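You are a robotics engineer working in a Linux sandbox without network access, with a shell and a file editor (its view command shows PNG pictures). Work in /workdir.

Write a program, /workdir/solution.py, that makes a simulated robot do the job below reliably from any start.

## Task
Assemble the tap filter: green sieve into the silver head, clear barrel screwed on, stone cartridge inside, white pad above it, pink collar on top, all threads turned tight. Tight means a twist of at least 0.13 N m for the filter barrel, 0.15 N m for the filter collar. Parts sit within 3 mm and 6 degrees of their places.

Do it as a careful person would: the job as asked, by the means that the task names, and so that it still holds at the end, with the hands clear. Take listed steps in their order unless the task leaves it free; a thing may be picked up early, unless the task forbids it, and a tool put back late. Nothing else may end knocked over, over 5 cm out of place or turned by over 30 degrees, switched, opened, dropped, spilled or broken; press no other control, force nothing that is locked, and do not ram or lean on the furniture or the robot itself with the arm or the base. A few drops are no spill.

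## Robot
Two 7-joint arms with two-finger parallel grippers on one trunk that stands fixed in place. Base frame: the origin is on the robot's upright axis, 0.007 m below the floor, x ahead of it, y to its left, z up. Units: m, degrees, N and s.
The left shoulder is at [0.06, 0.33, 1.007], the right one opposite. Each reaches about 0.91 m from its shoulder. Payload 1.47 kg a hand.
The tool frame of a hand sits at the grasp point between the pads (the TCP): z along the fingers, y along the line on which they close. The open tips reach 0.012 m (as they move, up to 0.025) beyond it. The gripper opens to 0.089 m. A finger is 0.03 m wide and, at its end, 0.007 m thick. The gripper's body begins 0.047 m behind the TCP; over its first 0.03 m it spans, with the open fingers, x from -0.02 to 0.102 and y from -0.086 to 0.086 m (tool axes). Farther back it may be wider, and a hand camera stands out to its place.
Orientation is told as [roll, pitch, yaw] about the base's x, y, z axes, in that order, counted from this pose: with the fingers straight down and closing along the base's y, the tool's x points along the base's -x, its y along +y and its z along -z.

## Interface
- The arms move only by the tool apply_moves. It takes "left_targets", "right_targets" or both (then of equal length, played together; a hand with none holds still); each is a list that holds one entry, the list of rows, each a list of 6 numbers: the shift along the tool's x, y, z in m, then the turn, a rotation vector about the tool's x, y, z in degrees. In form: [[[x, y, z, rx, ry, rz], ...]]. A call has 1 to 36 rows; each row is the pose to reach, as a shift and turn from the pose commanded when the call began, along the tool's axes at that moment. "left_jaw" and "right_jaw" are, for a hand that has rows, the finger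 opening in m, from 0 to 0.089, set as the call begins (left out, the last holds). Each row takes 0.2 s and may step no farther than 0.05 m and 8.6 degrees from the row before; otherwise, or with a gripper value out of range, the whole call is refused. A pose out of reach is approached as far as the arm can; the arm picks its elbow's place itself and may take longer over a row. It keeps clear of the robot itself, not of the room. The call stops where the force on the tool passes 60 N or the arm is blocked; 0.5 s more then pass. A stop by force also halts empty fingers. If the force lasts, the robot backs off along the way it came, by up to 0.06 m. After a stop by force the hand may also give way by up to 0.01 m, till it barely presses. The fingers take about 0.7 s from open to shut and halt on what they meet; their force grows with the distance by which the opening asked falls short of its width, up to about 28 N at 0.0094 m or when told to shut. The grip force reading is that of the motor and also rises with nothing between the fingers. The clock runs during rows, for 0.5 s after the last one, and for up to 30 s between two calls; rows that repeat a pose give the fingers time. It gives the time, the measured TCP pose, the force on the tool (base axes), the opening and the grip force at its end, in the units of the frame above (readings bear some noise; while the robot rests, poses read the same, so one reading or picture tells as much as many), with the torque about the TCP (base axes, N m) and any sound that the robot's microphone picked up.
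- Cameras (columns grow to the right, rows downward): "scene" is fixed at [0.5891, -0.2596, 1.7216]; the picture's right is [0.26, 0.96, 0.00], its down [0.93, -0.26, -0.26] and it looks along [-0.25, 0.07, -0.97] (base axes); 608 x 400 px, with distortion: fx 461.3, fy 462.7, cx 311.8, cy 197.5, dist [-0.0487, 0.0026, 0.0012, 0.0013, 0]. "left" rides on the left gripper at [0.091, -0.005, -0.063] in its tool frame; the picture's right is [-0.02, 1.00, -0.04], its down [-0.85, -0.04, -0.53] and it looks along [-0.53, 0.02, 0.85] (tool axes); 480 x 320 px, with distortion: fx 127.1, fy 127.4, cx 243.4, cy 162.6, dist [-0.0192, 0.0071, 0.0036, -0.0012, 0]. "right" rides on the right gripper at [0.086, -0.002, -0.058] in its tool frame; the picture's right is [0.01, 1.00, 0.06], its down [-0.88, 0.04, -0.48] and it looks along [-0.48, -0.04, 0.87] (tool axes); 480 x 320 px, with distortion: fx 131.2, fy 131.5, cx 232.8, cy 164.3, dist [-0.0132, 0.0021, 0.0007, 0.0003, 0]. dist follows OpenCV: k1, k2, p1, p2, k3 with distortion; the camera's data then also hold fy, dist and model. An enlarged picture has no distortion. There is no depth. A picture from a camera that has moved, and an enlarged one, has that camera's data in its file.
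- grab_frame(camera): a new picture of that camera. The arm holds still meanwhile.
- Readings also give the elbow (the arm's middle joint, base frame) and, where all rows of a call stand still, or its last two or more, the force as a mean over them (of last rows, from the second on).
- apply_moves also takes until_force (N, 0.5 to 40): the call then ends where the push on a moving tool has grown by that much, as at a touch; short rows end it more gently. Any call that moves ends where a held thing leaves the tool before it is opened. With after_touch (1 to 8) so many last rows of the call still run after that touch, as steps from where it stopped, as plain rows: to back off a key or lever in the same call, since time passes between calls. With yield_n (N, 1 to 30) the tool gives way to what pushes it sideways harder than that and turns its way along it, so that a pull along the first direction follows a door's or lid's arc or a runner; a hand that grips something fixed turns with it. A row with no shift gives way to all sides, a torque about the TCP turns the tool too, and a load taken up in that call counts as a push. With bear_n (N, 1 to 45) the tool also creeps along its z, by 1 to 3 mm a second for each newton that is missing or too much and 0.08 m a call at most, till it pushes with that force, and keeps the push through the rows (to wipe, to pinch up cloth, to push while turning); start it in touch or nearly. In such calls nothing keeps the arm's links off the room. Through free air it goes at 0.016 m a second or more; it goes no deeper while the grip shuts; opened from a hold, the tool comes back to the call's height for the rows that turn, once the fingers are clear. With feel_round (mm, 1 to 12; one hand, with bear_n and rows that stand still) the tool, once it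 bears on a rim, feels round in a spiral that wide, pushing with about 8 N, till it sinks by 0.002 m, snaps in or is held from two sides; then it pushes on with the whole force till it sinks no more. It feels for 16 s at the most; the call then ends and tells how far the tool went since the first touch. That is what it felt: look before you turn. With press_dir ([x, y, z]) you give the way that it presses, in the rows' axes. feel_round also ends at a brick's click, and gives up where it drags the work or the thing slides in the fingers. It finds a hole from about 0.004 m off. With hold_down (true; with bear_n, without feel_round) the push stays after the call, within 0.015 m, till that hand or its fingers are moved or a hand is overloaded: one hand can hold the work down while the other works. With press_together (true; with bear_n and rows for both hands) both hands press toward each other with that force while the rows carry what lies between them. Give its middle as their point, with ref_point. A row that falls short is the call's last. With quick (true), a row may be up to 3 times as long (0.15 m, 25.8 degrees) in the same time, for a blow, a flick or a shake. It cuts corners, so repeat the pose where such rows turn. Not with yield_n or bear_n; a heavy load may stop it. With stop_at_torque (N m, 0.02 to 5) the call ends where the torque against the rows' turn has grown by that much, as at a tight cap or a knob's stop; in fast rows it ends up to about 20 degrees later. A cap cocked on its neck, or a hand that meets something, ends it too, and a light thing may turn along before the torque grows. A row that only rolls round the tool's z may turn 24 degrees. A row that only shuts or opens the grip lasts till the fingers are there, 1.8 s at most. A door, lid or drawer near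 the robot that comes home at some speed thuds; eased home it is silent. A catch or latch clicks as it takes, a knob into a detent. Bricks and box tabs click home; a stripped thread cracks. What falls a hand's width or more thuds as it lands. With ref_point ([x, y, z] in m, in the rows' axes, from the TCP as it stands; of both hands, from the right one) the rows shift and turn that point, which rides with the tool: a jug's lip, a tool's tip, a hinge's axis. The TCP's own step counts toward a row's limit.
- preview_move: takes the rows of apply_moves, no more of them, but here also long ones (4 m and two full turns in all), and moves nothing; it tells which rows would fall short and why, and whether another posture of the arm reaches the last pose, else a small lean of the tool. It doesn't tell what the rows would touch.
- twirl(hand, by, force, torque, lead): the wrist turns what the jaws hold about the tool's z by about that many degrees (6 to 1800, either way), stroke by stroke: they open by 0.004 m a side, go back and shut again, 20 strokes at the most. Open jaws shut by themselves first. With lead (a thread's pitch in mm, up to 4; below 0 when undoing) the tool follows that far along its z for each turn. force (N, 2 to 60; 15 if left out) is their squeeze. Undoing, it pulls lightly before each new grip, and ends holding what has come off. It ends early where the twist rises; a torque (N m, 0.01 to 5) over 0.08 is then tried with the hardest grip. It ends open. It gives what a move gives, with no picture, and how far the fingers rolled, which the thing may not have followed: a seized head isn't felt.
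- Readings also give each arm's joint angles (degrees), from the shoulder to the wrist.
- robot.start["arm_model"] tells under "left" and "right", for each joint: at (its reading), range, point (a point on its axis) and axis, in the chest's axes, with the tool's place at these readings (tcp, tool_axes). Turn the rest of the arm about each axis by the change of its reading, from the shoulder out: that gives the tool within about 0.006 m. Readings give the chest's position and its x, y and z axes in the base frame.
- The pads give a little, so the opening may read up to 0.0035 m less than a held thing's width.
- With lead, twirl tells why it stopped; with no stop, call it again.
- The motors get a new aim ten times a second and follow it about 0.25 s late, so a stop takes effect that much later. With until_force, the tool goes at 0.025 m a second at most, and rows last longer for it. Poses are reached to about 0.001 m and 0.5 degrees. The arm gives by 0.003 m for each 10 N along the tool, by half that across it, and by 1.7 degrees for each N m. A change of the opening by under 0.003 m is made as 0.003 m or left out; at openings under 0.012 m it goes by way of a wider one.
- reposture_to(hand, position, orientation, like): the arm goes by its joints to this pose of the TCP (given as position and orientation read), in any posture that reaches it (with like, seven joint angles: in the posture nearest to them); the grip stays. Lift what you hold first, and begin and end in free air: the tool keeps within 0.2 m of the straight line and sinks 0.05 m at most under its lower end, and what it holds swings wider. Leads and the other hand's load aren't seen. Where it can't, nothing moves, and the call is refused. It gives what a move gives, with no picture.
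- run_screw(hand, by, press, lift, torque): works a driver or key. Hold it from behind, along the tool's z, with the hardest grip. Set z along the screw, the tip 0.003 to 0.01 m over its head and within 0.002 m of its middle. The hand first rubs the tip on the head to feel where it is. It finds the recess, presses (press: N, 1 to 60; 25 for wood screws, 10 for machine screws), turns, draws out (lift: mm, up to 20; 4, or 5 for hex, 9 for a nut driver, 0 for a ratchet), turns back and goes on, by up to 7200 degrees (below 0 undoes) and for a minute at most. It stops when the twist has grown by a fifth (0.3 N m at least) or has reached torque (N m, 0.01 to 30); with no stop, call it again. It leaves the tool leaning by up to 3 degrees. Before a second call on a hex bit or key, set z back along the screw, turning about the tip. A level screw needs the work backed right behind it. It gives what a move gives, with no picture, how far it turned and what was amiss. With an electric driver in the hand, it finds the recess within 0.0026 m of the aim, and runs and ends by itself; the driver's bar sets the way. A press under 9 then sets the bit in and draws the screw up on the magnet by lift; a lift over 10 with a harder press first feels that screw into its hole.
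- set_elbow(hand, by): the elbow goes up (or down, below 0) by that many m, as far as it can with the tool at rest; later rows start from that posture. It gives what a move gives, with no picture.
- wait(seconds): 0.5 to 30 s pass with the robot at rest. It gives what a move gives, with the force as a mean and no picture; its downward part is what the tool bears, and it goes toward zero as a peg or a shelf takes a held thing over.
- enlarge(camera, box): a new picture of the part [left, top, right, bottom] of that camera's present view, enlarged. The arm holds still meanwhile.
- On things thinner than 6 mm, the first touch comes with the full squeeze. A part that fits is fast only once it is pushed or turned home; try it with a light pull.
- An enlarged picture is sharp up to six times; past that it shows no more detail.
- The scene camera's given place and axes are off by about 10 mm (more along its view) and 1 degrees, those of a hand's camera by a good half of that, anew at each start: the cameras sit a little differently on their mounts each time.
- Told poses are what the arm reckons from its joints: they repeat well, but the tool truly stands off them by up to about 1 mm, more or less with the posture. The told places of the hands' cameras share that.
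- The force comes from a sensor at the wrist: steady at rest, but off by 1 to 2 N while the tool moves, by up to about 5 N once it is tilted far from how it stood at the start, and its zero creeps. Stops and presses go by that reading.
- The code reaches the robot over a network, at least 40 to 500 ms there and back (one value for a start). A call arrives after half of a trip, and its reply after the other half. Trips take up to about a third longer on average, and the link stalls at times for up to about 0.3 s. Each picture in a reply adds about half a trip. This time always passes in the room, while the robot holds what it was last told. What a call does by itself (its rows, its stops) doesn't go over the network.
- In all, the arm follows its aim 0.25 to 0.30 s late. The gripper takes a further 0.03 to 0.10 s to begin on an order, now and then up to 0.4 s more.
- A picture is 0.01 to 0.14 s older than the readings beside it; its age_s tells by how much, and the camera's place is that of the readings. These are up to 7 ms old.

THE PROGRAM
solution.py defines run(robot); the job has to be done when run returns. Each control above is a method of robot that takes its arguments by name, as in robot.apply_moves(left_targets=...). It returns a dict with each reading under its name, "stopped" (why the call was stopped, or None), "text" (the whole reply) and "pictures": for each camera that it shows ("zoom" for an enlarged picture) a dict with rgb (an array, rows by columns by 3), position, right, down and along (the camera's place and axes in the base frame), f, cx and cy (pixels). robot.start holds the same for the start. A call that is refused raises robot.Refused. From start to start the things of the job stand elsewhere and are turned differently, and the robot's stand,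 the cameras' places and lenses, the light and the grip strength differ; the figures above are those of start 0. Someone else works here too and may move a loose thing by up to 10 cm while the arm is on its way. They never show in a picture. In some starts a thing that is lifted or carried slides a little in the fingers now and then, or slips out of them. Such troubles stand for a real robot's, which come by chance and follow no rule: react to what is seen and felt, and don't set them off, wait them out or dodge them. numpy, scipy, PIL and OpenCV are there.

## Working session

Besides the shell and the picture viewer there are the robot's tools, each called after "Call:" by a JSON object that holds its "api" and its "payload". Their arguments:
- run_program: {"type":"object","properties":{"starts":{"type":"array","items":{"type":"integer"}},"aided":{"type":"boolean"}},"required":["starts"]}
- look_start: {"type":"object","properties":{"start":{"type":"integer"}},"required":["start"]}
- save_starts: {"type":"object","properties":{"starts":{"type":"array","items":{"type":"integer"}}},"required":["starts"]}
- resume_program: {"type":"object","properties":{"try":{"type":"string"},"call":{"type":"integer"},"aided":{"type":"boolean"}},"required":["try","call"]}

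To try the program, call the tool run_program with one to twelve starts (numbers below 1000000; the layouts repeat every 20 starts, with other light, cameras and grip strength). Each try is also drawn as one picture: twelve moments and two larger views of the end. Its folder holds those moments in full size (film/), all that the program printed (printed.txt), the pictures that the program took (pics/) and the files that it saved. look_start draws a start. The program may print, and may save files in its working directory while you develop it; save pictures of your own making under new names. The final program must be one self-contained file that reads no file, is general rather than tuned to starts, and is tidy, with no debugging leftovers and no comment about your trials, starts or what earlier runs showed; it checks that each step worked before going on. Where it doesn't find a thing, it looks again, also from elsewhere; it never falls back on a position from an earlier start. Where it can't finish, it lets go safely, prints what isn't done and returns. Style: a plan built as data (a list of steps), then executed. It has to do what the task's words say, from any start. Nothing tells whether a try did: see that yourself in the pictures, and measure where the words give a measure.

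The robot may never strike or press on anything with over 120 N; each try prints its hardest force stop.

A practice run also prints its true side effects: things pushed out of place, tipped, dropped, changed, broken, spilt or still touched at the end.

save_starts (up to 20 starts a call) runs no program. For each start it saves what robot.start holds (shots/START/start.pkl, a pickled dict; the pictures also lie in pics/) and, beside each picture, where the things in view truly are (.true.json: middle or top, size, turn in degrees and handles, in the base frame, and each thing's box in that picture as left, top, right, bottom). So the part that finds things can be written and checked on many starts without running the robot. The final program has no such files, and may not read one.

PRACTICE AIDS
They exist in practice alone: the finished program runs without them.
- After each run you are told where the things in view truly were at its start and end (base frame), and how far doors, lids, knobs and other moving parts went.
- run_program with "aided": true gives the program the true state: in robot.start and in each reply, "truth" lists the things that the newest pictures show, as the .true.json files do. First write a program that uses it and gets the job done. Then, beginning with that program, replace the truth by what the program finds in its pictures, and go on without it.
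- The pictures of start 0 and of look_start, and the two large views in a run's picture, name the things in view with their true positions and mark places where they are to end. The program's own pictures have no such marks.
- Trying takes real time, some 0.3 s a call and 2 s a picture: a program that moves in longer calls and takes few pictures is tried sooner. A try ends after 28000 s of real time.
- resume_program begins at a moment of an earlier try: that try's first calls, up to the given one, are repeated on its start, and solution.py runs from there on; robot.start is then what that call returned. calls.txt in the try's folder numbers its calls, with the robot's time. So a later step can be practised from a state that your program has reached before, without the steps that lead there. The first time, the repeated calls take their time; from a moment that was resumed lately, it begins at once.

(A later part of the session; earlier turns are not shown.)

```bash
cd /workdir && sed -n 1,330p src/50_job.py
```

```text
# ---------------------------------------------------------------- the job

USUAL_COUNTER_HEIGHT, USUAL_SCALE = 0.75, 0.97  # first guesses; both are measured
LOOKOUT_HEIGHT = 0.34
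OVERHEAD_VIEW = 0.06  # how far the fingers stand beyond a thing when the camera is over it
SPARE_GAP = 0.02
TILTS = (0, 20, -20, 35, -35, 50, -50)
HOLDER_TILT = -60
FIRM_TWIST = 0.3
PITCH, BEARING = 2 * MM, 2.5 * MM

# The hand's yaw, counted from its easiest, and where the part's top lies in the tool's frame.
CALIBRATION_VIEWS = ((0, (0.02, 0, 0.2)), (0, (0.03, 0.08, 0.07)), (115, (0.02, 0, 0.065)), (60, (0.08, 0, 0.075)),
                     (0, (0, 0, 0.065)), (0, (0.03, -0.08, 0.07)), (-60, (0.07, 0, 0.065)), (-115, (0.02, 0, 0.065)),
                     (-90, (0.02, 0, 0.2)))


class Job:
    def __init__(self, robot):
        readings = dict(robot.start)
        self.left, self.right = Arm(robot, "left", readings), Arm(robot, "right", readings)
        self.room = self.overview = None
        self.scale = USUAL_SCALE
        self.built = [HEAD]
        self.yaw_bias = 0

    @property
    def filter(self):
        """The shape of what has been put together so far."""
        return stacked(self.built)

    def size(self, usual):
        return usual * self.scale * MM

    def gap_for(self, shape):
        return self.size(shape.width) + SPARE_GAP

    def mark(self, shape, foot):
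        self.room.mark(shape.name, foot, self.size(shape.width) / 2, self.size(shape.height))

    # ---- getting about

    def try_reach(self, arm, paths, gap, ignore=()):
        """Takes the hand to the start of the first path that it can get to and follow. Returns that path, or None."""
        room = self.room
        if arm is self.left and self.right.load:
            room = copy.deepcopy(room)
            room.mark(self.right.load.shape.name, self.right.position, 0.03, 0.5)
        for path in paths:
            corners = room.allows(arm, path, gap, ignore) and room.route(arm, path, gap)
            if corners:
                arm.move(*corners, jaw=None if arm.load else gap)
                return path
        return None

    def reach(self, arm, paths, gap, ignore=()):
        path = self.try_reach(arm, paths, gap, ignore)
        if path is None:
            raise Setback(f"the {arm.side} hand finds no free way")
        return path

    def rest(self, arm):
        """Puts the hand up beside the trunk, out of the other's way."""
        angles = (45, 30) if arm is self.left else (self.room.heading + 12, self.room.heading + 30)
        places = [np.r_[arm.model.shoulder[:2], self.room.corner[2] + LOOKOUT_HEIGHT] + out * level(angle)
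                  for out in (0.3, 0.36) for angle in angles]
        if length(arm.position - places[0]) > 0.01:
            self.reach(arm, ([make_pose(place, arm.easy_yaw(place))] for place in places), 0.04)

    # ---- looking

    def find_room(self):
        """Brings both arms into their working posture and finds the counter's edge and the wall."""
        x, y, _ = self.right.position
        self.left.move(self.left.unwound([0.38, 0.28, 1.08]))
        self.right.move(self.right.unwound([x, np.clip(-0.14, y, y + 0.16), 1.09]), jaw=0.02)
        self.left.reposture(make_pose([0.36, 0.42, 1.08], 240))
        self.right.reposture(make_pose([0.28, -0.13, 1.08], 260))
        for place, yaw, tilt in (([0.42, -0.12, 1.09], 200, 45), ([0.45, 0.0, 1.12], 180, 30)):
            self.right.reposture(make_pose(place, yaw, tilt))
            self.overview = self.right.picture()
            corner = self.overview.counter_corner(USUAL_COUNTER_HEIGHT)
            if corner:
                self.room = Room(*corner)
                return self.rest(self.left)
        raise Setback("the counter's edge and the wall are not in sight")

    def things_about(self):
        """The shapes of the filter and of the loose parts, but for what a hand holds."""
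        held = [arm.load.shape.name for arm in (self.left, self.right) if arm.load]
        shapes = [self.filter if part is self.built[-1] else part for part in PARTS if part not in self.built[:-1]]
        return [shape for shape in shapes if shape.name not in held]

    def recognise(self, pictures, shapes, allowed):
        """The feet of those shapes that the pictures show, by name; no two in one place."""
        feet = {}
        for shape in shapes:
            def possible(places):
                return np.all([allowed(shape, places)] + [length(places - foot) > 0.033 for foot in feet.values()], axis=0)
            scale = 1.0 if shape in (TIMER, JUG) else self.scale
            sighting = best_of(picture.find(shape, self.room.corner[2], scale, possible) for picture in pictures)
            if sighting:
                feet[shape.name] = sighting.fit[:3]
        return feet

    def pictures_from(self, offset):
        """Pictures of the counter, piece by piece, from high above and this far from the wall."""
        room, pictures = self.room, []
        for row, height in ((0.11, 0.03), (0.36, 0.09)):
            lookouts = ([make_pose(room.world([depth, offset, LOOKOUT_HEIGHT]), room.heading + 180,
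                                   min(45, 15 + np.degrees(np.arctan2(row - depth, 0.44))) - less)]
                        for depth in (0.0, 0.06, 0.12, -0.06) for less in (0, 15))
            if self.try_reach(self.right, lookouts, 0.02):
                pictures += [self.right.close_up(box_around(room.world([row, column, 0]), 0.16, height))
                             for column in (0.16, 0.36, 0.56)]
        return pictures

    def survey(self):
        """Finds the parts and what stands near them, from up to three places."""
        room, pictures, shapes = self.room, [], self.things_about()
        for offset in (0.34, 0.2, 0.5):
            pictures += self.pictures_from(offset)
            feet = self.recognise(pictures, [TIMER, *shapes, JUG], lambda _, places: room.on_counter(places))
            if len(feet) == len(shapes) + 2:
                break
        if TIMER.name in feet:
            room.mark(TIMER.name, feet[TIMER.name], TIMER.width / 2 * MM, TIMER.height * MM)
        if JUG.name in feet:
            self.mark_jug(feet[JUG.name], pictures)
        for shape in shapes:
            if shape.name in feet:
                self.mark(shape, feet[shape.name])
        missing = [shape.name for shape in shapes if shape.name not in feet]
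        if missing:
            raise Setback("not found standing on the counter: " + ", ".join(missing))

    def mark_jug(self, foot, pictures):
        """Marks the jug, with a handle and a spout wherever they may be."""
        self.room.mark(JUG.name, foot, JUG.width / 2 * MM, JUG.height * MM)
        angles = np.arange(0, 360, 8)
        bars = np.max([picture.upright_bars(foot + JUG_HANDLE * level(angles)) for picture in pictures], axis=0)
        for angle, bar in zip(angles, bars):
            for name, out in ((f"handle {angle}", JUG_HANDLE - 0.006), (f"spout {angle}", -JUG_SPOUT)):
                self.room.posts.pop(name, None)
                if bar > bars.max() - 0.07:
                    self.room.posts[name] = np.r_[(foot + out * level(angle))[:2], 0.014, JUG.height * MM]

    def glance(self, arm, shape):
        """Looks whether the thing and its neighbours are still where they were, and notes where they are now."""
        room = self.room
        picture = arm.close_up(box_around(room.foot(shape.name), 0.13, 0.03))

        def near_its_place(other, places):
            return (length(places - room.foot(other.name)) < 0.11) & (length(places - room.foot(shape.name)) < 0.13)
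        feet = self.recognise([picture], self.things_about(), near_its_place)
        for other in self.things_about():
            if other.name in feet:
                self.mark(other, feet[other.name])
        if shape.name not in feet:
            self.mark(shape, self.sight(arm, shape, room.foot(shape.name)).fit[:3])

    def sight(self, arm, shape, foot, doubt=0.012):
        """A close look at a thing that should have its foot about there; the fingers may hide some of it."""
        picture = arm.close_up(box_around(foot, self.size(shape.width) / 2 + doubt, self.size(shape.height)))
        outline = replace(shape, least_match=0.6 * shape.least_match, redness=ANY, blueness=ANY, lightness=ANY)
        sighting = picture.find(outline, foot[2], self.scale, lambda places: length(places - foot) < doubt)
        if sighting is None:
            raise Setback(f"the {shape.name} is not to be seen where it should be")
        return sighting

    def feel_height(self, spots, lowest, highest, ignore=()):
        """Lowers the shut fingers onto the first spot that they can reach. Returns the height of the touch, or None."""
        arm, tips = self.right, finger_reach(0)
        paths = ([make_pose(spot + (height + tips) * UP, yaw) for height in (highest + 0.012, lowest)]
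                 for spot in spots for yaw in arm.yaws(spot)[:6])
        above, below = self.reach(arm, paths, 0.0, ignore)
        touched = arm.feel(below, slow=highest - lowest)
        height = arm.position[2] - tips
        arm.move(above)
        return height if touched else None

    def feel_counter(self):
        spots = self.room.free_spots(self.room.world([0.12, 0.34, 0]), reach=0.04)
        height = self.feel_height(spots, -0.03, 0.025)
        if height is None:
            raise Setback("the fingers felt no counter")
        self.room.corner[2] = height

    def calibrate(self, side):
        """Looks at one part from several poses to learn the camera's error and the parts' size."""
        arm = getattr(self, side)

        def views(shape):
            top = self.room.foot(shape.name) + self.size(shape.height) * UP
            poses = [placing(place, top, arm.easy_yaw(top) + yaw) for yaw, place in CALIBRATION_VIEWS]
            return [pose for pose in poses if self.room.allows(arm, [pose], 0.07)]
        shape = max(self.things_about(), key=lambda thing: len(views(thing)))
        sightings = []
        note("calibrating on", shape.name)
        for pose in views(shape):
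            if self.try_reach(arm, [[pose]], 0.07):
                sightings.append(self.sight(arm, shape, self.room.foot(shape.name), 0.025 if sightings else 0.04))
                arm.camera_error, self.scale, foot = solve_camera(sightings, self.room.corner[2])
                self.mark(shape, foot)
        if len(sightings) < 4:
            raise Setback(f"too few views for the {side} camera")
        arm.calibrated = True

    def redraw_room(self):
        """Finds the wall and the things again, now that the camera and the counter's height are known."""
        room = self.room
        room.corner, room.heading = self.overview.counter_corner(room.corner[2]) or (room.corner, room.heading)
        self.survey()
        room.doubt = 0.0

    # ---- picking up and putting down

    def grasps(self, arm, shape, foot, tilts):
        """Paths on which the open fingers come down round the thing, the roomiest and easiest first."""
        easy, gap = arm.easy_yaw(foot) + self.yaw_bias, self.gap_for(shape)
        for tilt in tilts:
            sine, cosine = np.sin(np.radians(abs(tilt))), np.cos(np.radians(tilt))
            lowest = np.array([-0.012 * np.sign(tilt), 0, finger_reach(self.size(shape.width))])
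            tips = foot + (self.size(shape.grip) + 0.003 * sine) * UP
            poses = np.array([placing(lowest, tips, yaw, tilt) for yaw in arm.yaws(foot)])
            sight_lines = np.c_[poses[:, :3] + axes_of(poses) @ arm.mount / 2, np.full(len(poses), 0.012)]
            room = np.minimum(self.room.hand_clearance(arm, poses, gap, [shape.name]),
                              self.room.clearance(sight_lines, [shape.name])).clip(max=0.025)
            effort = (np.abs(poses[:, 5] - easy) + 0.3 * np.abs(poses[:, 5] - arm.aim[5])) / 10 - room / MM
            for pose in poses[np.argsort(effort)]:
                yield [backed(pose, 0.055 / cosine), pose]

    def pick(self, arm, shape, tilts):
        """Picks the thing up. Returns False if this hand cannot get at it."""
        room, gap = self.room, self.gap_for(shape)
        for _ in range(4):
            foot = room.foot(shape.name)
            path = self.try_reach(arm, self.grasps(arm, shape, foot, tilts), gap, [shape.name])
            if path is None:
                return False
            self.glance(arm, shape)
            moved = room.foot(shape.name) - foot
            if length(moved) < 0.004 and room.hand_clearance(arm, path, gap, [shape.name]).min() > WORK_MARGIN / 2:
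                self.close_on(arm, shape, *(shifted(pose, moved) for pose in path))
                return True
        raise Setback(f"the {shape.name} does not stay in its place")

    def close_on(self, arm, shape, above, grasp):
        """Looks at the thing from overhead if there is room, comes down round it, grips it and lifts it a little."""
        foot = self.room.foot(shape.name)
        tilt = round(grasp[3:5] @ level(grasp[5] + 90)[:2])
        overhead = shifted(above, OVERHEAD_VIEW * level(above[5]))
        if tilt == 0 and self.room.allows(arm, [above, overhead], arm.gap):
            arm.move(overhead)
            foot = self.sight(arm, shape, foot, 0.008).fit[:3]
            note("overhead", (foot - self.room.foot(shape.name)) @ arm.axes / MM)
        shift = foot - self.room.foot(shape.name) - arm.jaw_middle * arm.axes[:, 1]
        arm.move(shifted(above, shift))
        if arm.feel(shifted(grasp, shift)) and arm.position[2] > grasp[2] + 2 * MM:
            raise Setback(f"the fingers met something beside the {shape.name}")
        fit = self.sight(arm, shape, foot, 0.008).fit
        note("pre", (fit[:3] - foot) @ arm.axes / MM, fit[3] / self.scale)
        (arm.pinch if shape is PAD else arm.squeeze)(self.size(shape.width))
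        arm.load = Load(shape, fit[3], tilt, *np.array([foot - arm.position, UP, fit[:3] - arm.position]) @ arm.axes)
        arm.load.foot[1] = arm.jaw_middle
        del self.room.posts[shape.name]
        arm.move(backed(arm.aim, 0.02), step=0.01)

    def set_down(self, arm, spots):
        """Stands the load on the first of these spots that the hand can reach."""
        load = arm.load

        def path(spot, yaw):
            down = load.pose(spot - 2 * MM * UP, yaw)
            return [shifted(down, 0.02 * UP), down, backed(down, 0.06)]
        paths = (path(spot, yaw) for spot in spots for yaw in arm.yaws(spot))
        _, down, away = self.reach(arm, paths, self.gap_for(load.shape))
        arm.feel(down, slow=0.008)
        self.mark(load.shape, down[:3] + axes_of(down) @ load.foot)
        self.let_go(arm, SPARE_GAP)
        arm.move(away)

    def let_go(self, arm, spare=0.012):
        arm.load = None
        arm.set_jaw(arm.gap + spare)

    def handy_spots(self, shape, near):
        """Free spots where the right hand can take the thing from straight above."""
        for spot in self.room.free_spots(near, reach=0.075):
            pose = make_pose(spot + 0.025 * UP, self.right.easy_yaw(spot))
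            if self.room.allows(self.right, [shifted(pose, 0.1 * UP), pose], self.gap_for(shape) + 0.01):
                yield spot

    def lift(self, shape):
        """Picks the thing up with whichever hand can, and returns that hand."""
        if self.pick(self.right, shape, TILTS):
            return self.right
        self.rest(self.right)
        if not self.left.calibrated:
            self.calibrate("left")
        if self.pick(self.left, shape, TILTS):
            return self.left
        raise Setback(f"neither hand can get at the {shape.name}")

    def take(self, part):
        """Ends with the part in the right hand, gripped from straight above."""
        for _ in range(3):
            arm = self.lift(part)
            if arm is self.right and arm.load.tilt == 0:
                return
            self.set_down(arm, self.handy_spots(part, arm.position))
            self.rest(self.left)
        raise Setback(f"the {part.name} cannot be taken from above")

    def check_load(self):
        """Looks whether the right hand's load still sits as it was gripped, and notes how it has settled."""
        arm, load = self.right, self.right.load
        foot, lean = arm.position + arm.axes @ load.seen_foot, lean_of(arm.axes @ load.axis)[:2]
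        sighting = self.sight(arm, load.shape, foot, 0.008)
        start = np.r_[sighting.fit[:3], load.scale, lean]
        fit, _ = sighting.picture.refine(load.shape.rings, start, (0, 1, 2, 4, 5), (2.0, 0.6))
        along_pads, between_pads, _ = (sighting.fit[:3] - foot) @ arm.axes
        note("load", load.shape.name, "lean", fit[4:], "told", lean, "3d", (fit[:3] - foot) @ arm.axes / MM, "upright", np.r_[along_pads, between_pads] / MM, sighting.fit[3] / load.scale)
        if length(fit[4:] - lean) > 3 or abs(along_pads) > 2.2 * MM:
            raise Setback(f"the {load.shape.name} has slid in the fingers")
        load.foot[1] = arm.jaw_middle = load.seen_foot[1] + between_pads
        if load.shape is BARREL:
            load.foot[0] += (fit[:3] - foot) @ arm.axes[:, 0]
            load.axis = turn(np.r_[fit[4:], 0])[:, 2] @ arm.axes
```

```bash
cd /workdir && sed -n '331,$p' src/50_job.py; cat build.sh; cat src/dev.py 2>/dev/null || cat dev.py; cat data.py; cat sb.sh; cat ed.py
```

```text
    # ---- building

    def stroke(self, spot):
        """The longest run of falling yaws through which the right hand can turn over this spot."""
        yaws = self.right.easy_yaw(spot) + np.arange(128, -129, -8)
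        poses = [make_pose(spot + 0.065 * UP, yaw) for yaw in yaws]
        free = self.room.hand_clearance(self.right, poses, 0.07, [HEAD.name]) > TRAVEL_MARGIN
        runs = [[yaw for yaw, _ in run] for good, run in itertools.groupby(zip(yaws, free), lambda pair: pair[1]) if good]
        return max(runs, key=len, default=[])

    def holder_path(self, foot, yaw):
        """The path on which the left fingers come round the head, well below the barrel."""
        corner = [-0.015, 0, finger_reach(self.size(HEAD.width))]
        pose = placing(corner, foot + 0.004 * UP + 0.011 * level(yaw), yaw, HOLDER_TILT)
        return [backed(pose, 0.09), pose]

    def holds(self, spot):
        """Places above the spot where both hands can hold the filter, with the holder's yaw."""
        for height, yaw in itertools.product((0.1, 0.125, 0.15), (280, 265, 295, 250)):
            foot = spot + height * UP
            turning = [make_pose(foot + 0.08 * UP, yaw - back) for back in (90, 160)]
            if (self.room.allows(self.left, self.holder_path(foot, yaw), 0.075, [HEAD.name])
                    and self.room.allows(self.right, turning, 0.06, [HEAD.name])):
                yield foot, yaw

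    def can_work_at(self, spot):
        if not self.room.is_free(spot, 0.055, [HEAD.name]):
            return False
        yaws = self.stroke(spot)
        if len(yaws) < 22:
            return False
        sweep = [make_pose(spot + height * UP, yaws[end]) for height, end in ((0.15, 0), (0.04, 0), (0.04, -1), (0.15, -1))]
        return self.room.allows(self.right, sweep, 0.05, [HEAD.name]) and any(self.holds(spot))

    def make_room(self):
        """Moves the head, with what is on it, to where both hands have room, unless it has that already."""
        if self.can_work_at(self.room.foot(HEAD.name)):
            return
        middle = (2 * self.room.world([0.13, 0.34, 0]) + self.room.foot(HEAD.name)) / 3
        spots = list(itertools.islice(filter(self.can_work_at, self.room.free_spots(middle, 0.065, [HEAD.name])), 4))
        if not spots:
            raise Setback("there is no free spot to work on")
        self.set_down(self.lift(self.filter), spots)
        self.rest(self.left)

    def bring_over(self, part, yaws):
        """Fetches the part and holds it just over the filter's opening. Returns the middle of that opening."""
        self.take(part)
        arm, load = self.right, self.right.load
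        foot, rim = self.room.foot(HEAD.name), self.size(self.filter.height) * UP
        over = foot + rim + 0.014 * UP
        paths = ([load.pose(place, yaw) for place in (over + OVERHEAD_VIEW * level(yaw), over, foot + rim)]
                 for yaw in yaws(foot))
        self.reach(arm, paths, self.gap_for(part), [HEAD.name])
        foot = self.sight(arm, self.filter, foot).fit[:3]
        self.mark(self.filter, foot)
        if part is not PAD:
            self.check_load()
        arm.move(load.pose(foot + rim + 0.014 * UP, arm.aim[5]), step=0.015)
        arm.line_up(foot + rim + 0.005 * UP)
        return foot + rim

    def drop_in(self, part):
        """Lowers a loose insert into the opening as far as the fingers allow, lets it go and feels that it is home."""
        arm = self.right
        if part not in self.built:
            opening = self.bring_over(part, arm.yaws)
            down = arm.aim.copy()
            down[2] = opening[2] + finger_reach(arm.gap) + MM
            if arm.feel(down, slow=0.03) and arm.position[2] > down[2] + 2.5 * MM:
                raise Setback(f"the {part.name} caught on the rim")
            self.let_go(arm)
            self.built.append(part)
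            arm.move(shifted(arm.aim, 0.05 * UP))
        self.check_insert(part)

    def check_insert(self, part):
        foot, top = self.look_at_filter().fit[:3], self.size(part.seat + part.height)
        height = self.feel_height([foot], top - 0.006, top + 0.008, [HEAD.name])
        if height is None:
            self.built.remove(part)
            raise Setback(f"the {part.name} is not in the filter")
        proud = height - foot[2] - top
        note("proud", part.name, proud / MM)
        if abs(proud) > 2.5 * MM:
            raise Setback(f"the {part.name} sits {proud / MM:+.0f} mm off its height")

    def look_at_filter(self):
        arm, foot = self.right, self.room.foot(HEAD.name)
        above = foot + (self.size(self.filter.height) + 0.06) * UP
        self.reach(arm, ([make_pose(above + 0.02 * level(yaw), yaw)] for yaw in arm.yaws(foot)), 0.06)
        sighting = self.sight(arm, self.filter, foot)
        self.mark(self.filter, sighting.fit[:3])
        return sighting

    def screw_on(self, part):
        """Sets a threaded part on the filter and runs it down until the head turns along."""
        if part in self.built:
            return
        arm, yaws = self.right, self.stroke(self.room.foot(HEAD.name))
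        opening = self.bring_over(part, lambda _: yaws[:-10])
        load = arm.load
        note("hover", _head_seen(self))
        if not arm.feel(shifted(arm.aim, -0.013 * UP), slow=0.013):
            raise Setback(f"the {part.name} met no thread")
        note("caught", _head_seen(self))
        note("touch", part.name, ((arm.position + arm.axes @ load.foot) - opening) / MM)
        foot = np.r_[opening[:2], arm.position[2] - load.foot[2]]
        foot[2] -= self.turn_down(load, foot, [arm.aim[5]] + [yaw for yaw in yaws if yaw < arm.aim[5] - 1])
        if foot[2] > opening[2] - 1.2 * MM:
            raise Setback(f"the {part.name} rides on the rim")
        self.built.append(part)
        self.mark(self.filter, foot)
        seat, advance = self.room.corner[2] + self.size(part.seat), PITCH * (yaws[0] - yaws[-1]) / 360
        for _ in range(9):
            self.let_go(arm)
            arm.move(load.pose(foot, yaws[0]))
            arm.squeeze(self.size(part.width))
            sunk = self.turn_down(load, foot, yaws)
            foot[2] -= sunk
            note("stroke", (foot[2] - seat) / MM, sunk / advance)
            if foot[2] < seat - MM or (foot[2] < seat + 2 * MM and sunk < 0.6 * advance):
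                break
        self.let_go(arm, SPARE_GAP)
        arm.move(shifted(arm.aim, 0.055 * UP))

    def turn_down(self, load, foot, yaws):
        """One stroke that bears lightly on the thread and follows it. Returns how far the part sank."""
        arm = self.right
        poses = [load.pose(foot - (BEARING + PITCH * (yaws[0] - yaw) / 360) * UP, yaw) for yaw in yaws]
        arm.play(poses[:1] * 2)
        height = arm.position[2]
        arm.play(poses[1:], stop_at_torque=FIRM_TWIST)
        note("turned", arm.reading("force"), arm.reading("torque"), (arm.position - arm.aim[:3]) / MM)
        sunk = height - arm.position[2]
        arm.move(load.pose(foot - sunk * UP, arm.aim[5]))
        return sunk

    def tighten(self, torque):
        """Lifts the filter by its topmost part, holds the head with the left hand and twists."""
        right, left, spot = self.right, self.left, self.room.foot(HEAD.name)
        if not self.pick(right, self.filter, [0]):
            raise Setback("the filter cannot be gripped from above")
        load = right.load
        for foot, yaw in self.holds(spot):
            if self.try_reach(right, [[load.pose(foot, yaw - back) for back in (90, 160)]], right.gap):
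                break
        else:
            raise Setback("there is no room to hold the filter with both hands")
        self.reach(left, [self.holder_path(foot, yaw)], 0.075, [HEAD.name])
        self.check_load()
        foot = right.position + right.axes @ load.foot
        away, hold = self.holder_path(foot, yaw)
        if left.feel(hold):
            raise Setback("the left fingers met something on their way to the head")
        self.twist(foot, right.aim[5], right.aim[5] - 70, torque)
        left.move(away)
        self.set_down(right, [spot])
        self.rest(left)

    def twist(self, foot, first, last, torque):
        """Turns against the left hand's hold, stroke by stroke, until the thread bears well over the torque."""
        right, left, load = self.right, self.left, self.right.load
        strokes_over_torque = 0
        for _ in range(24):
            zero = right.reading("torque")[2]
            left.squeeze(self.size(HEAD.width))
            note("held", right.reading("force"), right.reading("torque"), left.gap)
            right.play([load.pose(foot, yaw) for yaw in np.arange(first, last, -2.5)], stop_at_torque=0.06)
            borne = right.reading("torque")[2] - zero
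            while borne < FIRM_TWIST and right.aim[5] > last:
                right.play([load.pose(foot, right.aim[5] - 1.5)])
                borne = right.reading("torque")[2] - zero
                note("twist", first - right.aim[5], borne)
            left.set_jaw(0.075)
            strokes_over_torque += borne > 1.25 * torque
            if borne >= FIRM_TWIST or strokes_over_torque == 2:
                return
            right.move(load.pose(foot, first))
        raise Setback("the thread does not get tight")

    def inspect(self):
        """Checks that the filter stands upright and is as tall as it should be."""
        proud = self.look_at_filter().foot(self.scale)[2] - self.room.corner[2]
        note("inspect", proud / MM)
        if abs(proud) > 3 * MM:
            raise Setback(f"the {self.built[-1].name} sits {proud / MM:+.0f} mm off its height")

    def withdraw(self):
        self.rest(self.left)
        self.rest(self.right)

    # ---- after a setback

    def free_hands(self):
        """Lets go of everything safely and draws back."""
        for arm in (self.left, self.right):
            if not arm.load:
                self.let_go(arm, SPARE_GAP if arm.gap > 0.01 else 0)
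            if arm.position[2] < self.room.corner[2] + 0.21:
                arm.move(backed(arm.aim, 0.02 if arm.load else 0.07))
            if arm.load:
                self.room.posts.pop(arm.load.shape.name, None)
                self.set_down(arm, itertools.chain(self.handy_spots(arm.load.shape, arm.position),
                                                   self.room.free_spots(arm.position, reach=0.04)))
            self.rest(self.left)

    def recover(self):
        """Gets ready for another try, which grips things from another side."""
        self.yaw_bias = {0: 50, 50: -50, -50: 0}[self.yaw_bias]
        if self.room:
            self.free_hands()
            self.survey()
            if not self.room.doubt:
                self.make_room()

    def give_up(self):
        if self.room:
            self.free_hands()
            self.withdraw()


# ---------------------------------------------------------------- the plan


@dataclass(frozen=True)
class Step:
    what: str
    action: callable
    arguments: tuple = ()


PLAN = [
    Step("find the counter", Job.find_room),
    Step("find the parts", Job.survey),
    Step("feel the counter's height", Job.feel_counter),
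    Step("calibrate the right camera", Job.calibrate, ("right",)),
    Step("measure where things stand", Job.redraw_room),
    Step("stand the head where there is room", Job.make_room),
    Step("put the sieve into the head", Job.drop_in, (SIEVE,)),
    Step("screw the barrel on", Job.screw_on, (BARREL,)),
    Step("turn the barrel tight", Job.tighten, (0.13,)),
    Step("check the barrel's seat", Job.inspect),
    Step("put the cartridge into the barrel", Job.drop_in, (CARTRIDGE,)),
    Step("lay the pad on the cartridge", Job.drop_in, (PAD,)),
    Step("screw the collar on", Job.screw_on, (COLLAR,)),
    Step("turn the collar tight", Job.tighten, (0.15,)),
    Step("check the collar's seat", Job.inspect),
    Step("take the hands away", Job.withdraw),
]
GIVE_UP = Step("let go safely", Job.give_up)
TRIES_PER_STEP = 6


def attempt(job, step, recover_first=False):
    """Tries the step once. Returns whether it worked."""
    try:
        if recover_first:
            job.recover()
        step.action(job, *step.arguments)
    except Setback as setback:
        print(f"Setback while trying to {step.what}: {setback}")
        return False
    return True


def carry_out(job, step):
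    return any(attempt(job, step, recover_first=tries > 0) for tries in range(TRIES_PER_STEP))


def run(robot):
    job = Job(robot)
    for index, step in enumerate(PLAN):
        if not carry_out(job, step):
            attempt(job, GIVE_UP)
            print("Not done:", "; ".join(undone.what for undone in PLAN[index:]))
            return
    print("The tap filter is assembled.")
#!/bin/bash
# build.sh dev | final
cd /workdir
if [ "$1" = dev ]; then cat src/*.py dev.py > solution.py; else cat src/*.py | grep -v '^ *note(' > solution.py; fi
python3 -c "import ast;ast.parse(open('solution.py').read())" && wc -l solution.py


# ======== development wrapper: logs only
import json as _json, time as _time, traceback as _tb
_LOG = open("log.txt", "w")
_T = {}
np.set_printoptions(suppress=True, precision=2, linewidth=200)
def note(*a):
    _LOG.write("   " + " ".join("%.3f" % x if isinstance(x, (float, np.floating)) else str(x) for x in a) + "\n"); _LOG.flush()
class _Spy:
    def __init__(s, robot): s.r = robot; s.start = robot.start; s.Refused = robot.Refused; s.n = 0; s.t = 0; s.z = 0
    def __getattr__(s, k):
        def f(**kw):
            r = getattr(s.r, k)(**kw); s.n += 1; s.t = r.get("time_s", s.t)
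            s.z = getattr(s, "z", 0) + (k == "enlarge")
            for t in r.get("truth") or []: _T[t["name"].split()[-1]] = t
            if r.get("stopped") and "until_force" not in kw: note("call", s.n, k, "STOPPED", r["stopped"][:110])
            txt = r.get("text", "")
            for w in ("leant", "short", "thud", "crack", "sound", "heard", "click"):
                if w in txt: i = txt.index(w); note("call", s.n, "TEXT", txt[max(0, i - 60):i + 80].replace("\n", " | ")); break
            return r
        return f
_run, _carry = run, carry_out
def _state(job):
    if "head" not in _T: return
    h = np.array(_T["head"]["centre"]); out = []
    for p in job.built:
        t = _T.get(p.name)
        if t: out.append("%s%s t%s" % (p.name[:3], np.r_[(np.array(t["centre"]) - h)[:2] * 1e3, (t["foot_top_z"][0] - _T["head"]["foot_top_z"][0]) * 1e3 - p.seat * job.scale].round(0), t.get("tilt")))
    note("TRUE", *out)
def _err(job):
    if "head" in _T and job.room:
        note("MAP", *["%s%s" % (n[:3], ((job.room.foot(n) - _T[n]["centre"])[:2] * 1e3).round(0)) for n in job.room.posts if n in _T and n != "jug"],
             "z0 %.1f" % ((job.room.corner[2] - _T["head"]["foot_top_z"][0]) * 1e3), "scale %.3f/%.3f" % (job.scale, np.mean([_T[p.name]["size"][0] / p.width * 1e3 for p in (HEAD, SIEVE, CARTRIDGE, PAD) if p.name in _T])))
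def carry_out(job, step):
    _LOG.write("## call %d t=%.0f cpu=%.0f %s\n" % (_SPY.n, _SPY.t, _time.process_time(), step.what))
    ok = _carry(job, step)
    if step.action in (Job.survey, Job.redraw_room): _err(job)
    elif step.action in (Job.drop_in, Job.inspect): _state(job)
    return ok
_init = Setback.__init__
def _si(self, *a):
    _init(self, *a); note("SETBACK call", _SPY.n, "zoom", _SPY.z, a[0][:120], "<", " ".join(f.name for f in _tb.extract_stack()[-6:-1]))
def _si2(self, *a):
    _si(self, *a)
    if _JOB and any(w in a[0] for w in ("free way", "neither", "no room", "no free", "not found")):
        import pickle
        j = _JOB[0]; arms = {s: {k: (dict(vars(v), shape=v.shape.name) if k == "load" and v else v) for k, v in vars(getattr(j, s)).items() if k not in ("robot", "model", "readings", "lens")} for s in ("left", "right")}
        start = dict(_SPY.start); start["pictures"] = {k: {**v, "rgb": v["rgb"][:1]} for k, v in start["pictures"].items()}
        pickle.dump(dict(start=start, readings={k: v for k, v in j.left.readings.items() if k != "pictures"}, arms=arms, room=vars(j.room), scale=j.scale, built=[p.name for p in j.built]), open("state%d.pkl" % _SPY.n, "wb"))
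Setback.__init__ = _si2
_JOB = []
_ji = Job.__init__
def _j(self, robot): _ji(self, robot); _JOB.append(self)
Job.__init__ = _j
def _head_seen(job):
    foot = job.room.foot("head"); p = job.right.close_up(box_around(foot, 0.03, 0.03))
    fit, score = p.refine(HEAD.rings[1:3], np.r_[foot, job.scale, 0, 0], (0, 1), (3.0, 1.2, 0.6))
    return ((fit[:3] - foot) @ job.right.axes / MM)[:2]
_close = Job.close_on
def _c(self, arm, shape, above, grasp):
    note("pick", shape.name, arm.side, "call", _SPY.n, "uv", self.room.local(grasp[:3])[:2], "yaw-easy %.0f tilt %.0f" % (grasp[5] - arm.easy_yaw(grasp), grasp[3:5] @ level(grasp[5] + 90)[:2]), arm.joints.round().astype(int))
    _close(self, arm, shape, above, grasp)
Job.close_on = _c
def run(robot):
    global _SPY
    _SPY = _Spy(robot)
    _run(_SPY)
    _LOG.write("## end call %d t=%.0f cpu=%.0f\n" % (_SPY.n, _SPY.t, _time.process_time())); _LOG.flush()
TRIES_PER_STEP = 3
import glob,json,numpy as np,cv2,types
from common import loadpic
from mont import mont
def lib(upto='40'):
    ns={'__name__':'sol'}
    import sys;sys.modules['sol']=m=types.ModuleType('sol')
    src=''.join(open(f).read() for f in sorted(glob.glob('/workdir/src/*.py')) if f.split('/')[-1][:2]<=upto)
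    open('/workdir/tmp/built.py','w').write(src)
    m.note=lambda *a:0
    exec(compile(src,'/workdir/tmp/built.py','exec'),m.__dict__)
    return m
STARTS=[40,41,42,44,45,46,47,48,49,51,52,53]
ROOMS=json.load(open('/workdir/rooms.json'))
def run022(S,s):
    d=f'/workdir/runs/022_start{s}'
    fs=[f for f in sorted(glob.glob(d+'/pics/*.png')) if '/000_' not in f and 'scene' not in f]
    meta=json.load(open(d+'/meta.json'));T=json.load(open(d+'/truth0.json'))
    assert len(fs)==len(meta)
    arm=types.SimpleNamespace(camera_error=np.zeros(6))
    out=[]
    for f,m in zip(fs,meta):
        p=S.Picture(arm,loadpic(f));p.tag=m['tag'];p.truth={k:np.array(v) for k,v in m['truth'].items()};p.file=f;p.tool=np.array(m['pos']);p.tool_axes=np.array(m['axes'])
        out.append(p)
    return arm,out,T

def draw(S,p,items,crop=True,z=2):
    im=cv2.resize(p.rgb[:,:,::-1].copy(),None,fx=z,fy=z,interpolation=cv2.INTER_CUBIC)
    for rings,f,txt in items:
        px=p.project(S.ring_points(rings,np.array(f,float)[None],p.eye,24)).reshape(-1,2)
        for x,y in px: cv2.circle(im,(int((x+.5)*z),int((y+.5)*z)),1,(0,255,255),-1)
        cv2.putText(im,txt,(int(px[:,0].min()*z),int(px[:,1].max()*z)+18),0,0.6,(0,255,255),2)
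    return im
def room_of(S,s,z0):
    th,u0,v0=ROOMS[str(s%20)][:3];th=np.degrees(th)
    return S.Room(u0*S.level(th)+v0*S.level(th+90)+z0*S.UP,th)

def zooms(run,s): return sorted(glob.glob(f'/workdir/runs/{run:03d}_start{s}/pics/*zoom.png'),key=lambda f:int(f.split('/')[-1].split('_')[0]))

def job_of(S,f):
    import pickle
    d=pickle.load(open(f,'rb'))
    robot=types.SimpleNamespace(start=d['start'])
    j=S.Job(robot);j.left.readings.update(d['readings'])
    j.room=S.Room(None,None);vars(j.room).update(d['room']);j.scale=d['scale']
    by={p.name:p for p in S.PARTS};j.built=[by[n] for n in d['built']]
    for s,v in d['arms'].items():
        a=getattr(j,s);vars(a).update(v)
        if a.load: a.load=S.Load(**dict(a.load,shape=j.filter if a.load['shape']=='head' else by[a.load['shape']]))
    return j
#!/bin/bash
for d in runs/$1_start*; do grep -E "SETBACK|TEXT" $d/log.txt | sed "s/< .* attempt/</; s/<genexpr>//; s/is not to be seen where it should be/NOTSEEN/; s/^ *SETBACK/${d##*start}/; s/ *call \([0-9]*\) TEXT/${d##*start} call \1 TEXT/" | cut -c1-${2:-150}; done
import glob
def sub(old,new,count=1):
    hits=[f for f in sorted(glob.glob('/workdir/src/*.py'))+['/workdir/dev.py'] if old in open(f).read()]
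    assert len(hits)==1,(len(hits),old[:70])
    s=open(hits[0]).read();assert count==0 or s.count(old)==count,(s.count(old),old[:70])
    open(hits[0],'w').write(s.replace(old,new))
def block(start,end,new):
    hits=[f for f in sorted(glob.glob('/workdir/src/*.py')) if start in open(f).read()]
    assert len(hits)==1,(len(hits),start)
    s=open(hits[0]).read();a=s.index(start);b=s.index(end,a+1)
    open(hits[0],'w').write(s[:a]+new+s[b:])
```

```bash
cd /workdir && ./sb.sh 033 130; for s in 60 65 74 75 76 77 78 79; do echo "== $s"; grep -E "MAP|hover|caught|TRUE|## end" runs/033_start$s/log.txt | tail -n +2 | cut -c1-170; done
```

```text
60 call 330 zoom 63 the left hand fell short of its pose < rest reach try_reach move _si2
61 call 64 zoom 26 the right hand finds no free way < bring_over take set_down reach _si2
61 call 85 zoom 34 the right hand finds no free way < bring_over take set_down reach _si2
61 call 106 zoom 42 the right hand finds no free way < bring_over take set_down reach _si2
70 call 40 zoom 18 not found standing on the counter: collar, sieve, cartridge, pad, head < redraw_room survey _si2
70 call 46 zoom 21 not found standing on the counter: collar, sieve, cartridge, pad, head < recover survey _si2
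70 call 52 zoom 24 not found standing on the counter: collar, sieve, cartridge, pad, head < recover survey _si2
70 call 54 zoom 24 the right hand finds no free way < give_up withdraw rest reach _si2
72 call 51 zoom 24 the head NOTSEEN < pick _c close_on sight _si2
72 call 164 zoom 47 the right hand finds no free way < attempt tighten set_down reach _si2
72 call 173 zoom 47 not found standing on the counter: collar, cartridge, pad, head < recover survey _si2
72 call 176 zoom 47 not found standing on the counter: collar, cartridge, pad, head < recover survey _si2
72 call 179 zoom 47 the right hand finds no free way < give_up withdraw rest reach _si2
73 call 15 zoom 6 the right hand finds no free way < attempt feel_counter feel_height reach _si2
73 call 25 zoom 12 the right hand finds no free way < attempt feel_counter feel_height reach _si2
73 call 35 zoom 18 the right hand finds no free way < attempt feel_counter feel_height reach _si2
73 call 37 zoom 18 the right hand finds no free way < give_up withdraw rest reach _si2
74 call 335 zoom 64 the left hand fell short of its pose < rest reach try_reach move _si2
76 call 48 zoom 22 the sieve NOTSEEN < pick _c close_on sight _si2
76 call 202 TEXT urn about the tool's z of: [280.0, -90.0] | the right forearm leant on something, up to 9 N | chest position: [0.
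76 call 204 TEXT urn about the tool's z of: [270.0, -90.0] | the right forearm leant on something, up to 11 N | chest position: [0
77 call 67 zoom 28 the sieve has slid in the fingers < attempt drop_in bring_over check_load _si2
77 call 230 zoom 61 the right hand finds no free way < bring_over take set_down reach _si2
77 call 367 zoom 84 the left hand fell short of its pose < rest reach try_reach move _si2
78 call 69 zoom 29 the sieve has slid in the fingers < attempt drop_in bring_over check_load _si2
78 call 95 zoom 40 the sieve has slid in the fingers < attempt drop_in bring_over check_load _si2
78 call 386 zoom 89 there is no room to hold the filter with both hands < tighten _si2
78 call 444 zoom 99 the left hand fell short of its pose < rest reach try_reach move _si2
78 call 447 TEXT  as far as the arm can: row 3 (row 3: the arm is stretched; short by 0.012 m and 0.0 degrees) | right joints allo
78 call 448 zoom 99 the right hand fell short of its pose < attempt recover free_hands move _si2
78 call 451 TEXT  as far as the arm can: row 1 (row 1: the arm is stretched; short by 0.017 m and 0.0 degrees) | right joints allo
78 call 452 zoom 99 the right hand fell short of its pose < attempt give_up free_hands move _si2
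79 call 24 zoom 9 the sieve NOTSEEN < calibrate sight _si2
79 call 110 zoom 44 the barrel has slid in the fingers < attempt screw_on bring_over check_load _si2
== 60
   MAP tim[3. 1.] col[-1.  1.] sie[-1.  1.] car[-1.  1.] pad[-1.  2.] bar[-1.  1.] hea[-1.  1.] z0 0.2 scale 0.999/1.003
   TRUE hea[0. 0. 0.] t0 sie[ 0.  1. -0.] t0
   hover [-0.26  0.03]
   caught [-0.16  0.49]
   TRUE hea[0. 0. 0.] t0 sie[ 0.  0. -0.] t0 bar[0. 0. 0.] t0
   TRUE hea[0. 0. 0.] t0 sie[-1.  0. -0.] t0 bar[0. 0. 0.] t0 car[-1.  0.  0.] t0
   TRUE hea[0. 0. 0.] t0 sie[-1.  0. -0.] t0 bar[0. 0. 0.] t0 car[-1.  0.  0.] t0 pad[-1.  0. -0.] t0
   hover [-0.24 -0.07]
   caught [-0.33 -0.01]
   TRUE hea[0. 0. 0.] t0 sie[ 1.  0. -0.] t0 bar[0. 0. 0.] t0 car[ 1. -1.  0.] t0 pad[ 1. -1. -0.] t0 col[0. 0. 1.] t0
## end call 367 t=758 cpu=19
== 65
   MAP tim[3. 2.] col[-1.  2.] sie[-0.  0.] car[-1.  0.] pad[-1.  0.] bar[-1. -0.] hea[-0.  1.] z0 0.4 scale 0.990/0.984
   TRUE hea[0. 0. 0.] t0 sie[ 0.  0. -0.] t0
   hover [-0.23  0.08]
   caught [-0.58  0.53]
   TRUE hea[0. 0. 0.] t0 sie[ 1. -1. -0.] t0 bar[0. 0. 0.] t0
   TRUE hea[0. 0. 0.] t0 sie[ 1. -1. -0.] t0 bar[0. 0. 0.] t0 car[0. 0. 0.] t0
   TRUE hea[0. 0. 0.] t0 sie[ 1. -1. -0.] t0 bar[0. 0. 0.] t0 car[0. 0. 0.] t0 pad[ 0. -1.  0.] t0
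   hover [-0.44  0.46]
   caught [0.43 0.82]
   TRUE hea[0. 0. 0.] t0 sie[ 0.  0. -0.] t0 bar[0. 0. 0.] t0 car[0. 0. 0.] t0 pad[0. 0. 0.] t0 col[0. 0. 0.] t0
## end call 329 t=620 cpu=15
== 74
   MAP tim[1. 2.] col[-2.  0.] sie[-1. -0.] car[-1. -0.] pad[-1. -1.] bar[-1. -1.] hea[-2. -0.] z0 -0.1 scale 1.001/1.003
   TRUE hea[0. 0. 0.] t0 sie[ 0.  0. -0.] t0
   hover [-0.01 -0.01]
   caught [-0.43  0.45]
   TRUE hea[0. 0. 0.] t0 sie[ 0.  0. -0.] t0 bar[0. 0. 0.] t0
   TRUE hea[0. 0. 0.] t0 sie[-1.  0. -0.] t0 bar[0. 0. 0.] t0 car[-1.  0.  0.] t0
   TRUE hea[0. 0. 0.] t0 sie[-1.  0. -0.] t0 bar[0. 0. 0.] t0 car[-1.  0.  0.] t0 pad[ 0. -1. -0.] t0
   hover [-0.02 -0.23]
   caught [-1.17  0.89]
   TRUE hea[0. 0. 0.] t0 sie[ 0.  0. -0.] t0 bar[0. 0. 0.] t0 car[-1.  1.  0.] t0 pad[-1.  1. -0.] t0 col[ 0.  0. -1.] t0
## end call 375 t=792 cpu=16
== 75
   MAP tim[ 2. -0.] col[-1. -2.] sie[-0. -1.] car[-1. -1.] pad[-1. -1.] bar[-1. -1.] hea[-1. -1.] z0 0.4 scale 0.930/0.935
   TRUE hea[0. 0. 0.] t0 sie[-1.  0.  0.] t0
   hover [-0.24 -0.32]
   caught [-0.81 -0.61]
   TRUE hea[0. 0. 0.] t0 sie[-1.  0.  0.] t0 bar[0. 0. 0.] t0
   TRUE hea[0. 0. 0.] t0 sie[-1.  0.  0.] t0 bar[0. 0. 0.] t0 car[-1.  1. -0.] t0
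   TRUE hea[0. 0. 0.] t0 sie[0. 0. 0.] t0 bar[0. 0. 0.] t0 car[ 0.  1. -0.] t0 pad[ 1.  0. -0.] t0
   hover [-0.43 -0.23]
   caught [-1.6   0.07]
   TRUE hea[0. 0. 0.] t0 sie[ 0. -1.  0.] t0 bar[0. 0. 0.] t0 car[ 0.  0. -0.] t0 pad[ 0.  0. -0.] t0 col[ 0.  0. -0.] t0
## end call 334 t=670 cpu=15
== 76
   MAP tim[1. 0.] col[-0. -1.] sie[-1. -2.] car[ 0. -2.] pad[-0. -2.] bar[-1. -2.] hea[-2. -1.] z0 0.4 scale 1.027/1.035
   TRUE hea[0. 0. 0.] t0 sie[-1.  0. -0.] t0
   hover [0.01 0.39]
   caught [-1.25  0.04]
   TRUE hea[0. 0. 0.] t0 sie[ 1.  0. -0.] t0 bar[ 0.  0. -0.] t0
   TRUE hea[0. 0. 0.] t0 sie[ 0. -1. -0.] t0 bar[ 0.  0. -0.] t0 car[-1.  0.  0.] t0
   TRUE hea[0. 0. 0.] t0 sie[ 0. -1. -0.] t0 bar[ 0.  0. -0.] t0 car[-1.  0.  0.] t0 pad[ 0. -1.  0.] t0
   hover [-0.47  0.32]
   caught [-0.28  0.33]
   TRUE hea[0. 0. 0.] t0 sie[ 0.  0. -0.] t0 bar[ 0.  0. -0.] t0 car[-1.  1.  0.] t0 pad[0. 0. 0.] t0 col[ 0.  0. -0.] t0
## end call 342 t=678 cpu=19
== 77
   MAP tim[2. 2.] col[-1.  1.] sie[-2.  1.] car[-1. -0.] pad[-3.  2.] bar[-1.  0.] hea[-2.  0.] z0 0.4 scale 1.015/1.009
   TRUE hea[0. 0. 0.] t0 sie[0. 0. 1.] t0
   hover [-0.43  0.1 ]
   caught [-0.59  0.25]
   TRUE hea[0. 0. 0.] t0 sie[ 0. -1.  1.] t0 bar[0. 0. 0.] t0
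   TRUE hea[0. 0. 0.] t0 sie[1. 0. 1.] t0 bar[0. 0. 0.] t0 car[0. 1. 1.] t0
   TRUE hea[0. 0. 0.] t0 sie[1. 0. 1.] t0 bar[0. 0. 0.] t0 car[0. 1. 1.] t0 pad[ 0.  1. -0.] t0
   hover [-0.7   0.08]
   caught [-1.04  0.8 ]
   TRUE hea[0. 0. 0.] t0 sie[0. 1. 1.] t0 bar[0. 0. 0.] t0 car[-1.  1.  1.] t0 pad[ 0.  1. -0.] t0 col[0. 0. 1.] t0
## end call 423 t=842 cpu=41
== 78
   MAP tim[2. 2.] col[-1.  1.] sie[-1. -0.] car[-1.  1.] pad[-1. -0.] bar[-1.  0.] hea[1. 0.] z0 0.0 scale 0.984/0.984
   TRUE hea[0. 0. 0.] t0 sie[ 0.  0. -0.] t0
   hover [-0.34  0.03]
   caught [-1.3   1.01]
   TRUE hea[0. 0. 0.] t0 sie[ 0. -1. -0.] t0 bar[0. 0. 1.] t0
   TRUE hea[0. 0. 0.] t0 sie[ 0.  0. -0.] t0 bar[0. 0. 1.] t0 car[ 0. -1.  0.] t0
   TRUE hea[0. 0. 0.] t0 sie[ 0. -1. -0.] t0 bar[0. 0. 1.] t0 car[ 1. -1.  0.] t0 pad[ 1.  0. -0.] t0
   hover [-0.15 -0.63]
   caught [-0.16  0.44]
## end call 452 t=826 cpu=26
== 79
   MAP tim[2. 1.] col[-1.  1.] sie[-1. -1.] car[-2. -1.] pad[-1. -0.] bar[-1. -1.] hea[-1. -0.] z0 0.3 scale 0.982/0.984
   TRUE hea[0. 0. 0.] t0 sie[ 1. -1. -0.] t0
   hover [0.06 0.47]
   caught [0.19 0.63]
   TRUE hea[0. 0. 0.] t0 sie[ 0.  0. -0.] t0 bar[0. 0. 1.] t0
   TRUE hea[0. 0. 0.] t0 sie[ 0.  0. -0.] t0 bar[0. 0. 1.] t0 car[1. 0. 1.] t0
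   TRUE hea[0. 0. 0.] t0 sie[ 0.  0. -0.] t0 bar[0. 0. 1.] t0 car[1. 0. 1.] t0 pad[ 0.  1. -0.] t0
   hover [-0.72 -0.3 ]
   caught [-0.41  0.33]
   TRUE hea[0. 0. 0.] t0 sie[ 0.  1. -0.] t0 bar[0. 0. 1.] t0 car[1. 0. 1.] t0 pad[ 1.  0. -0.] t0 col[0. 0. 1.] t0
## end call 378 t=660 cpu=23
```

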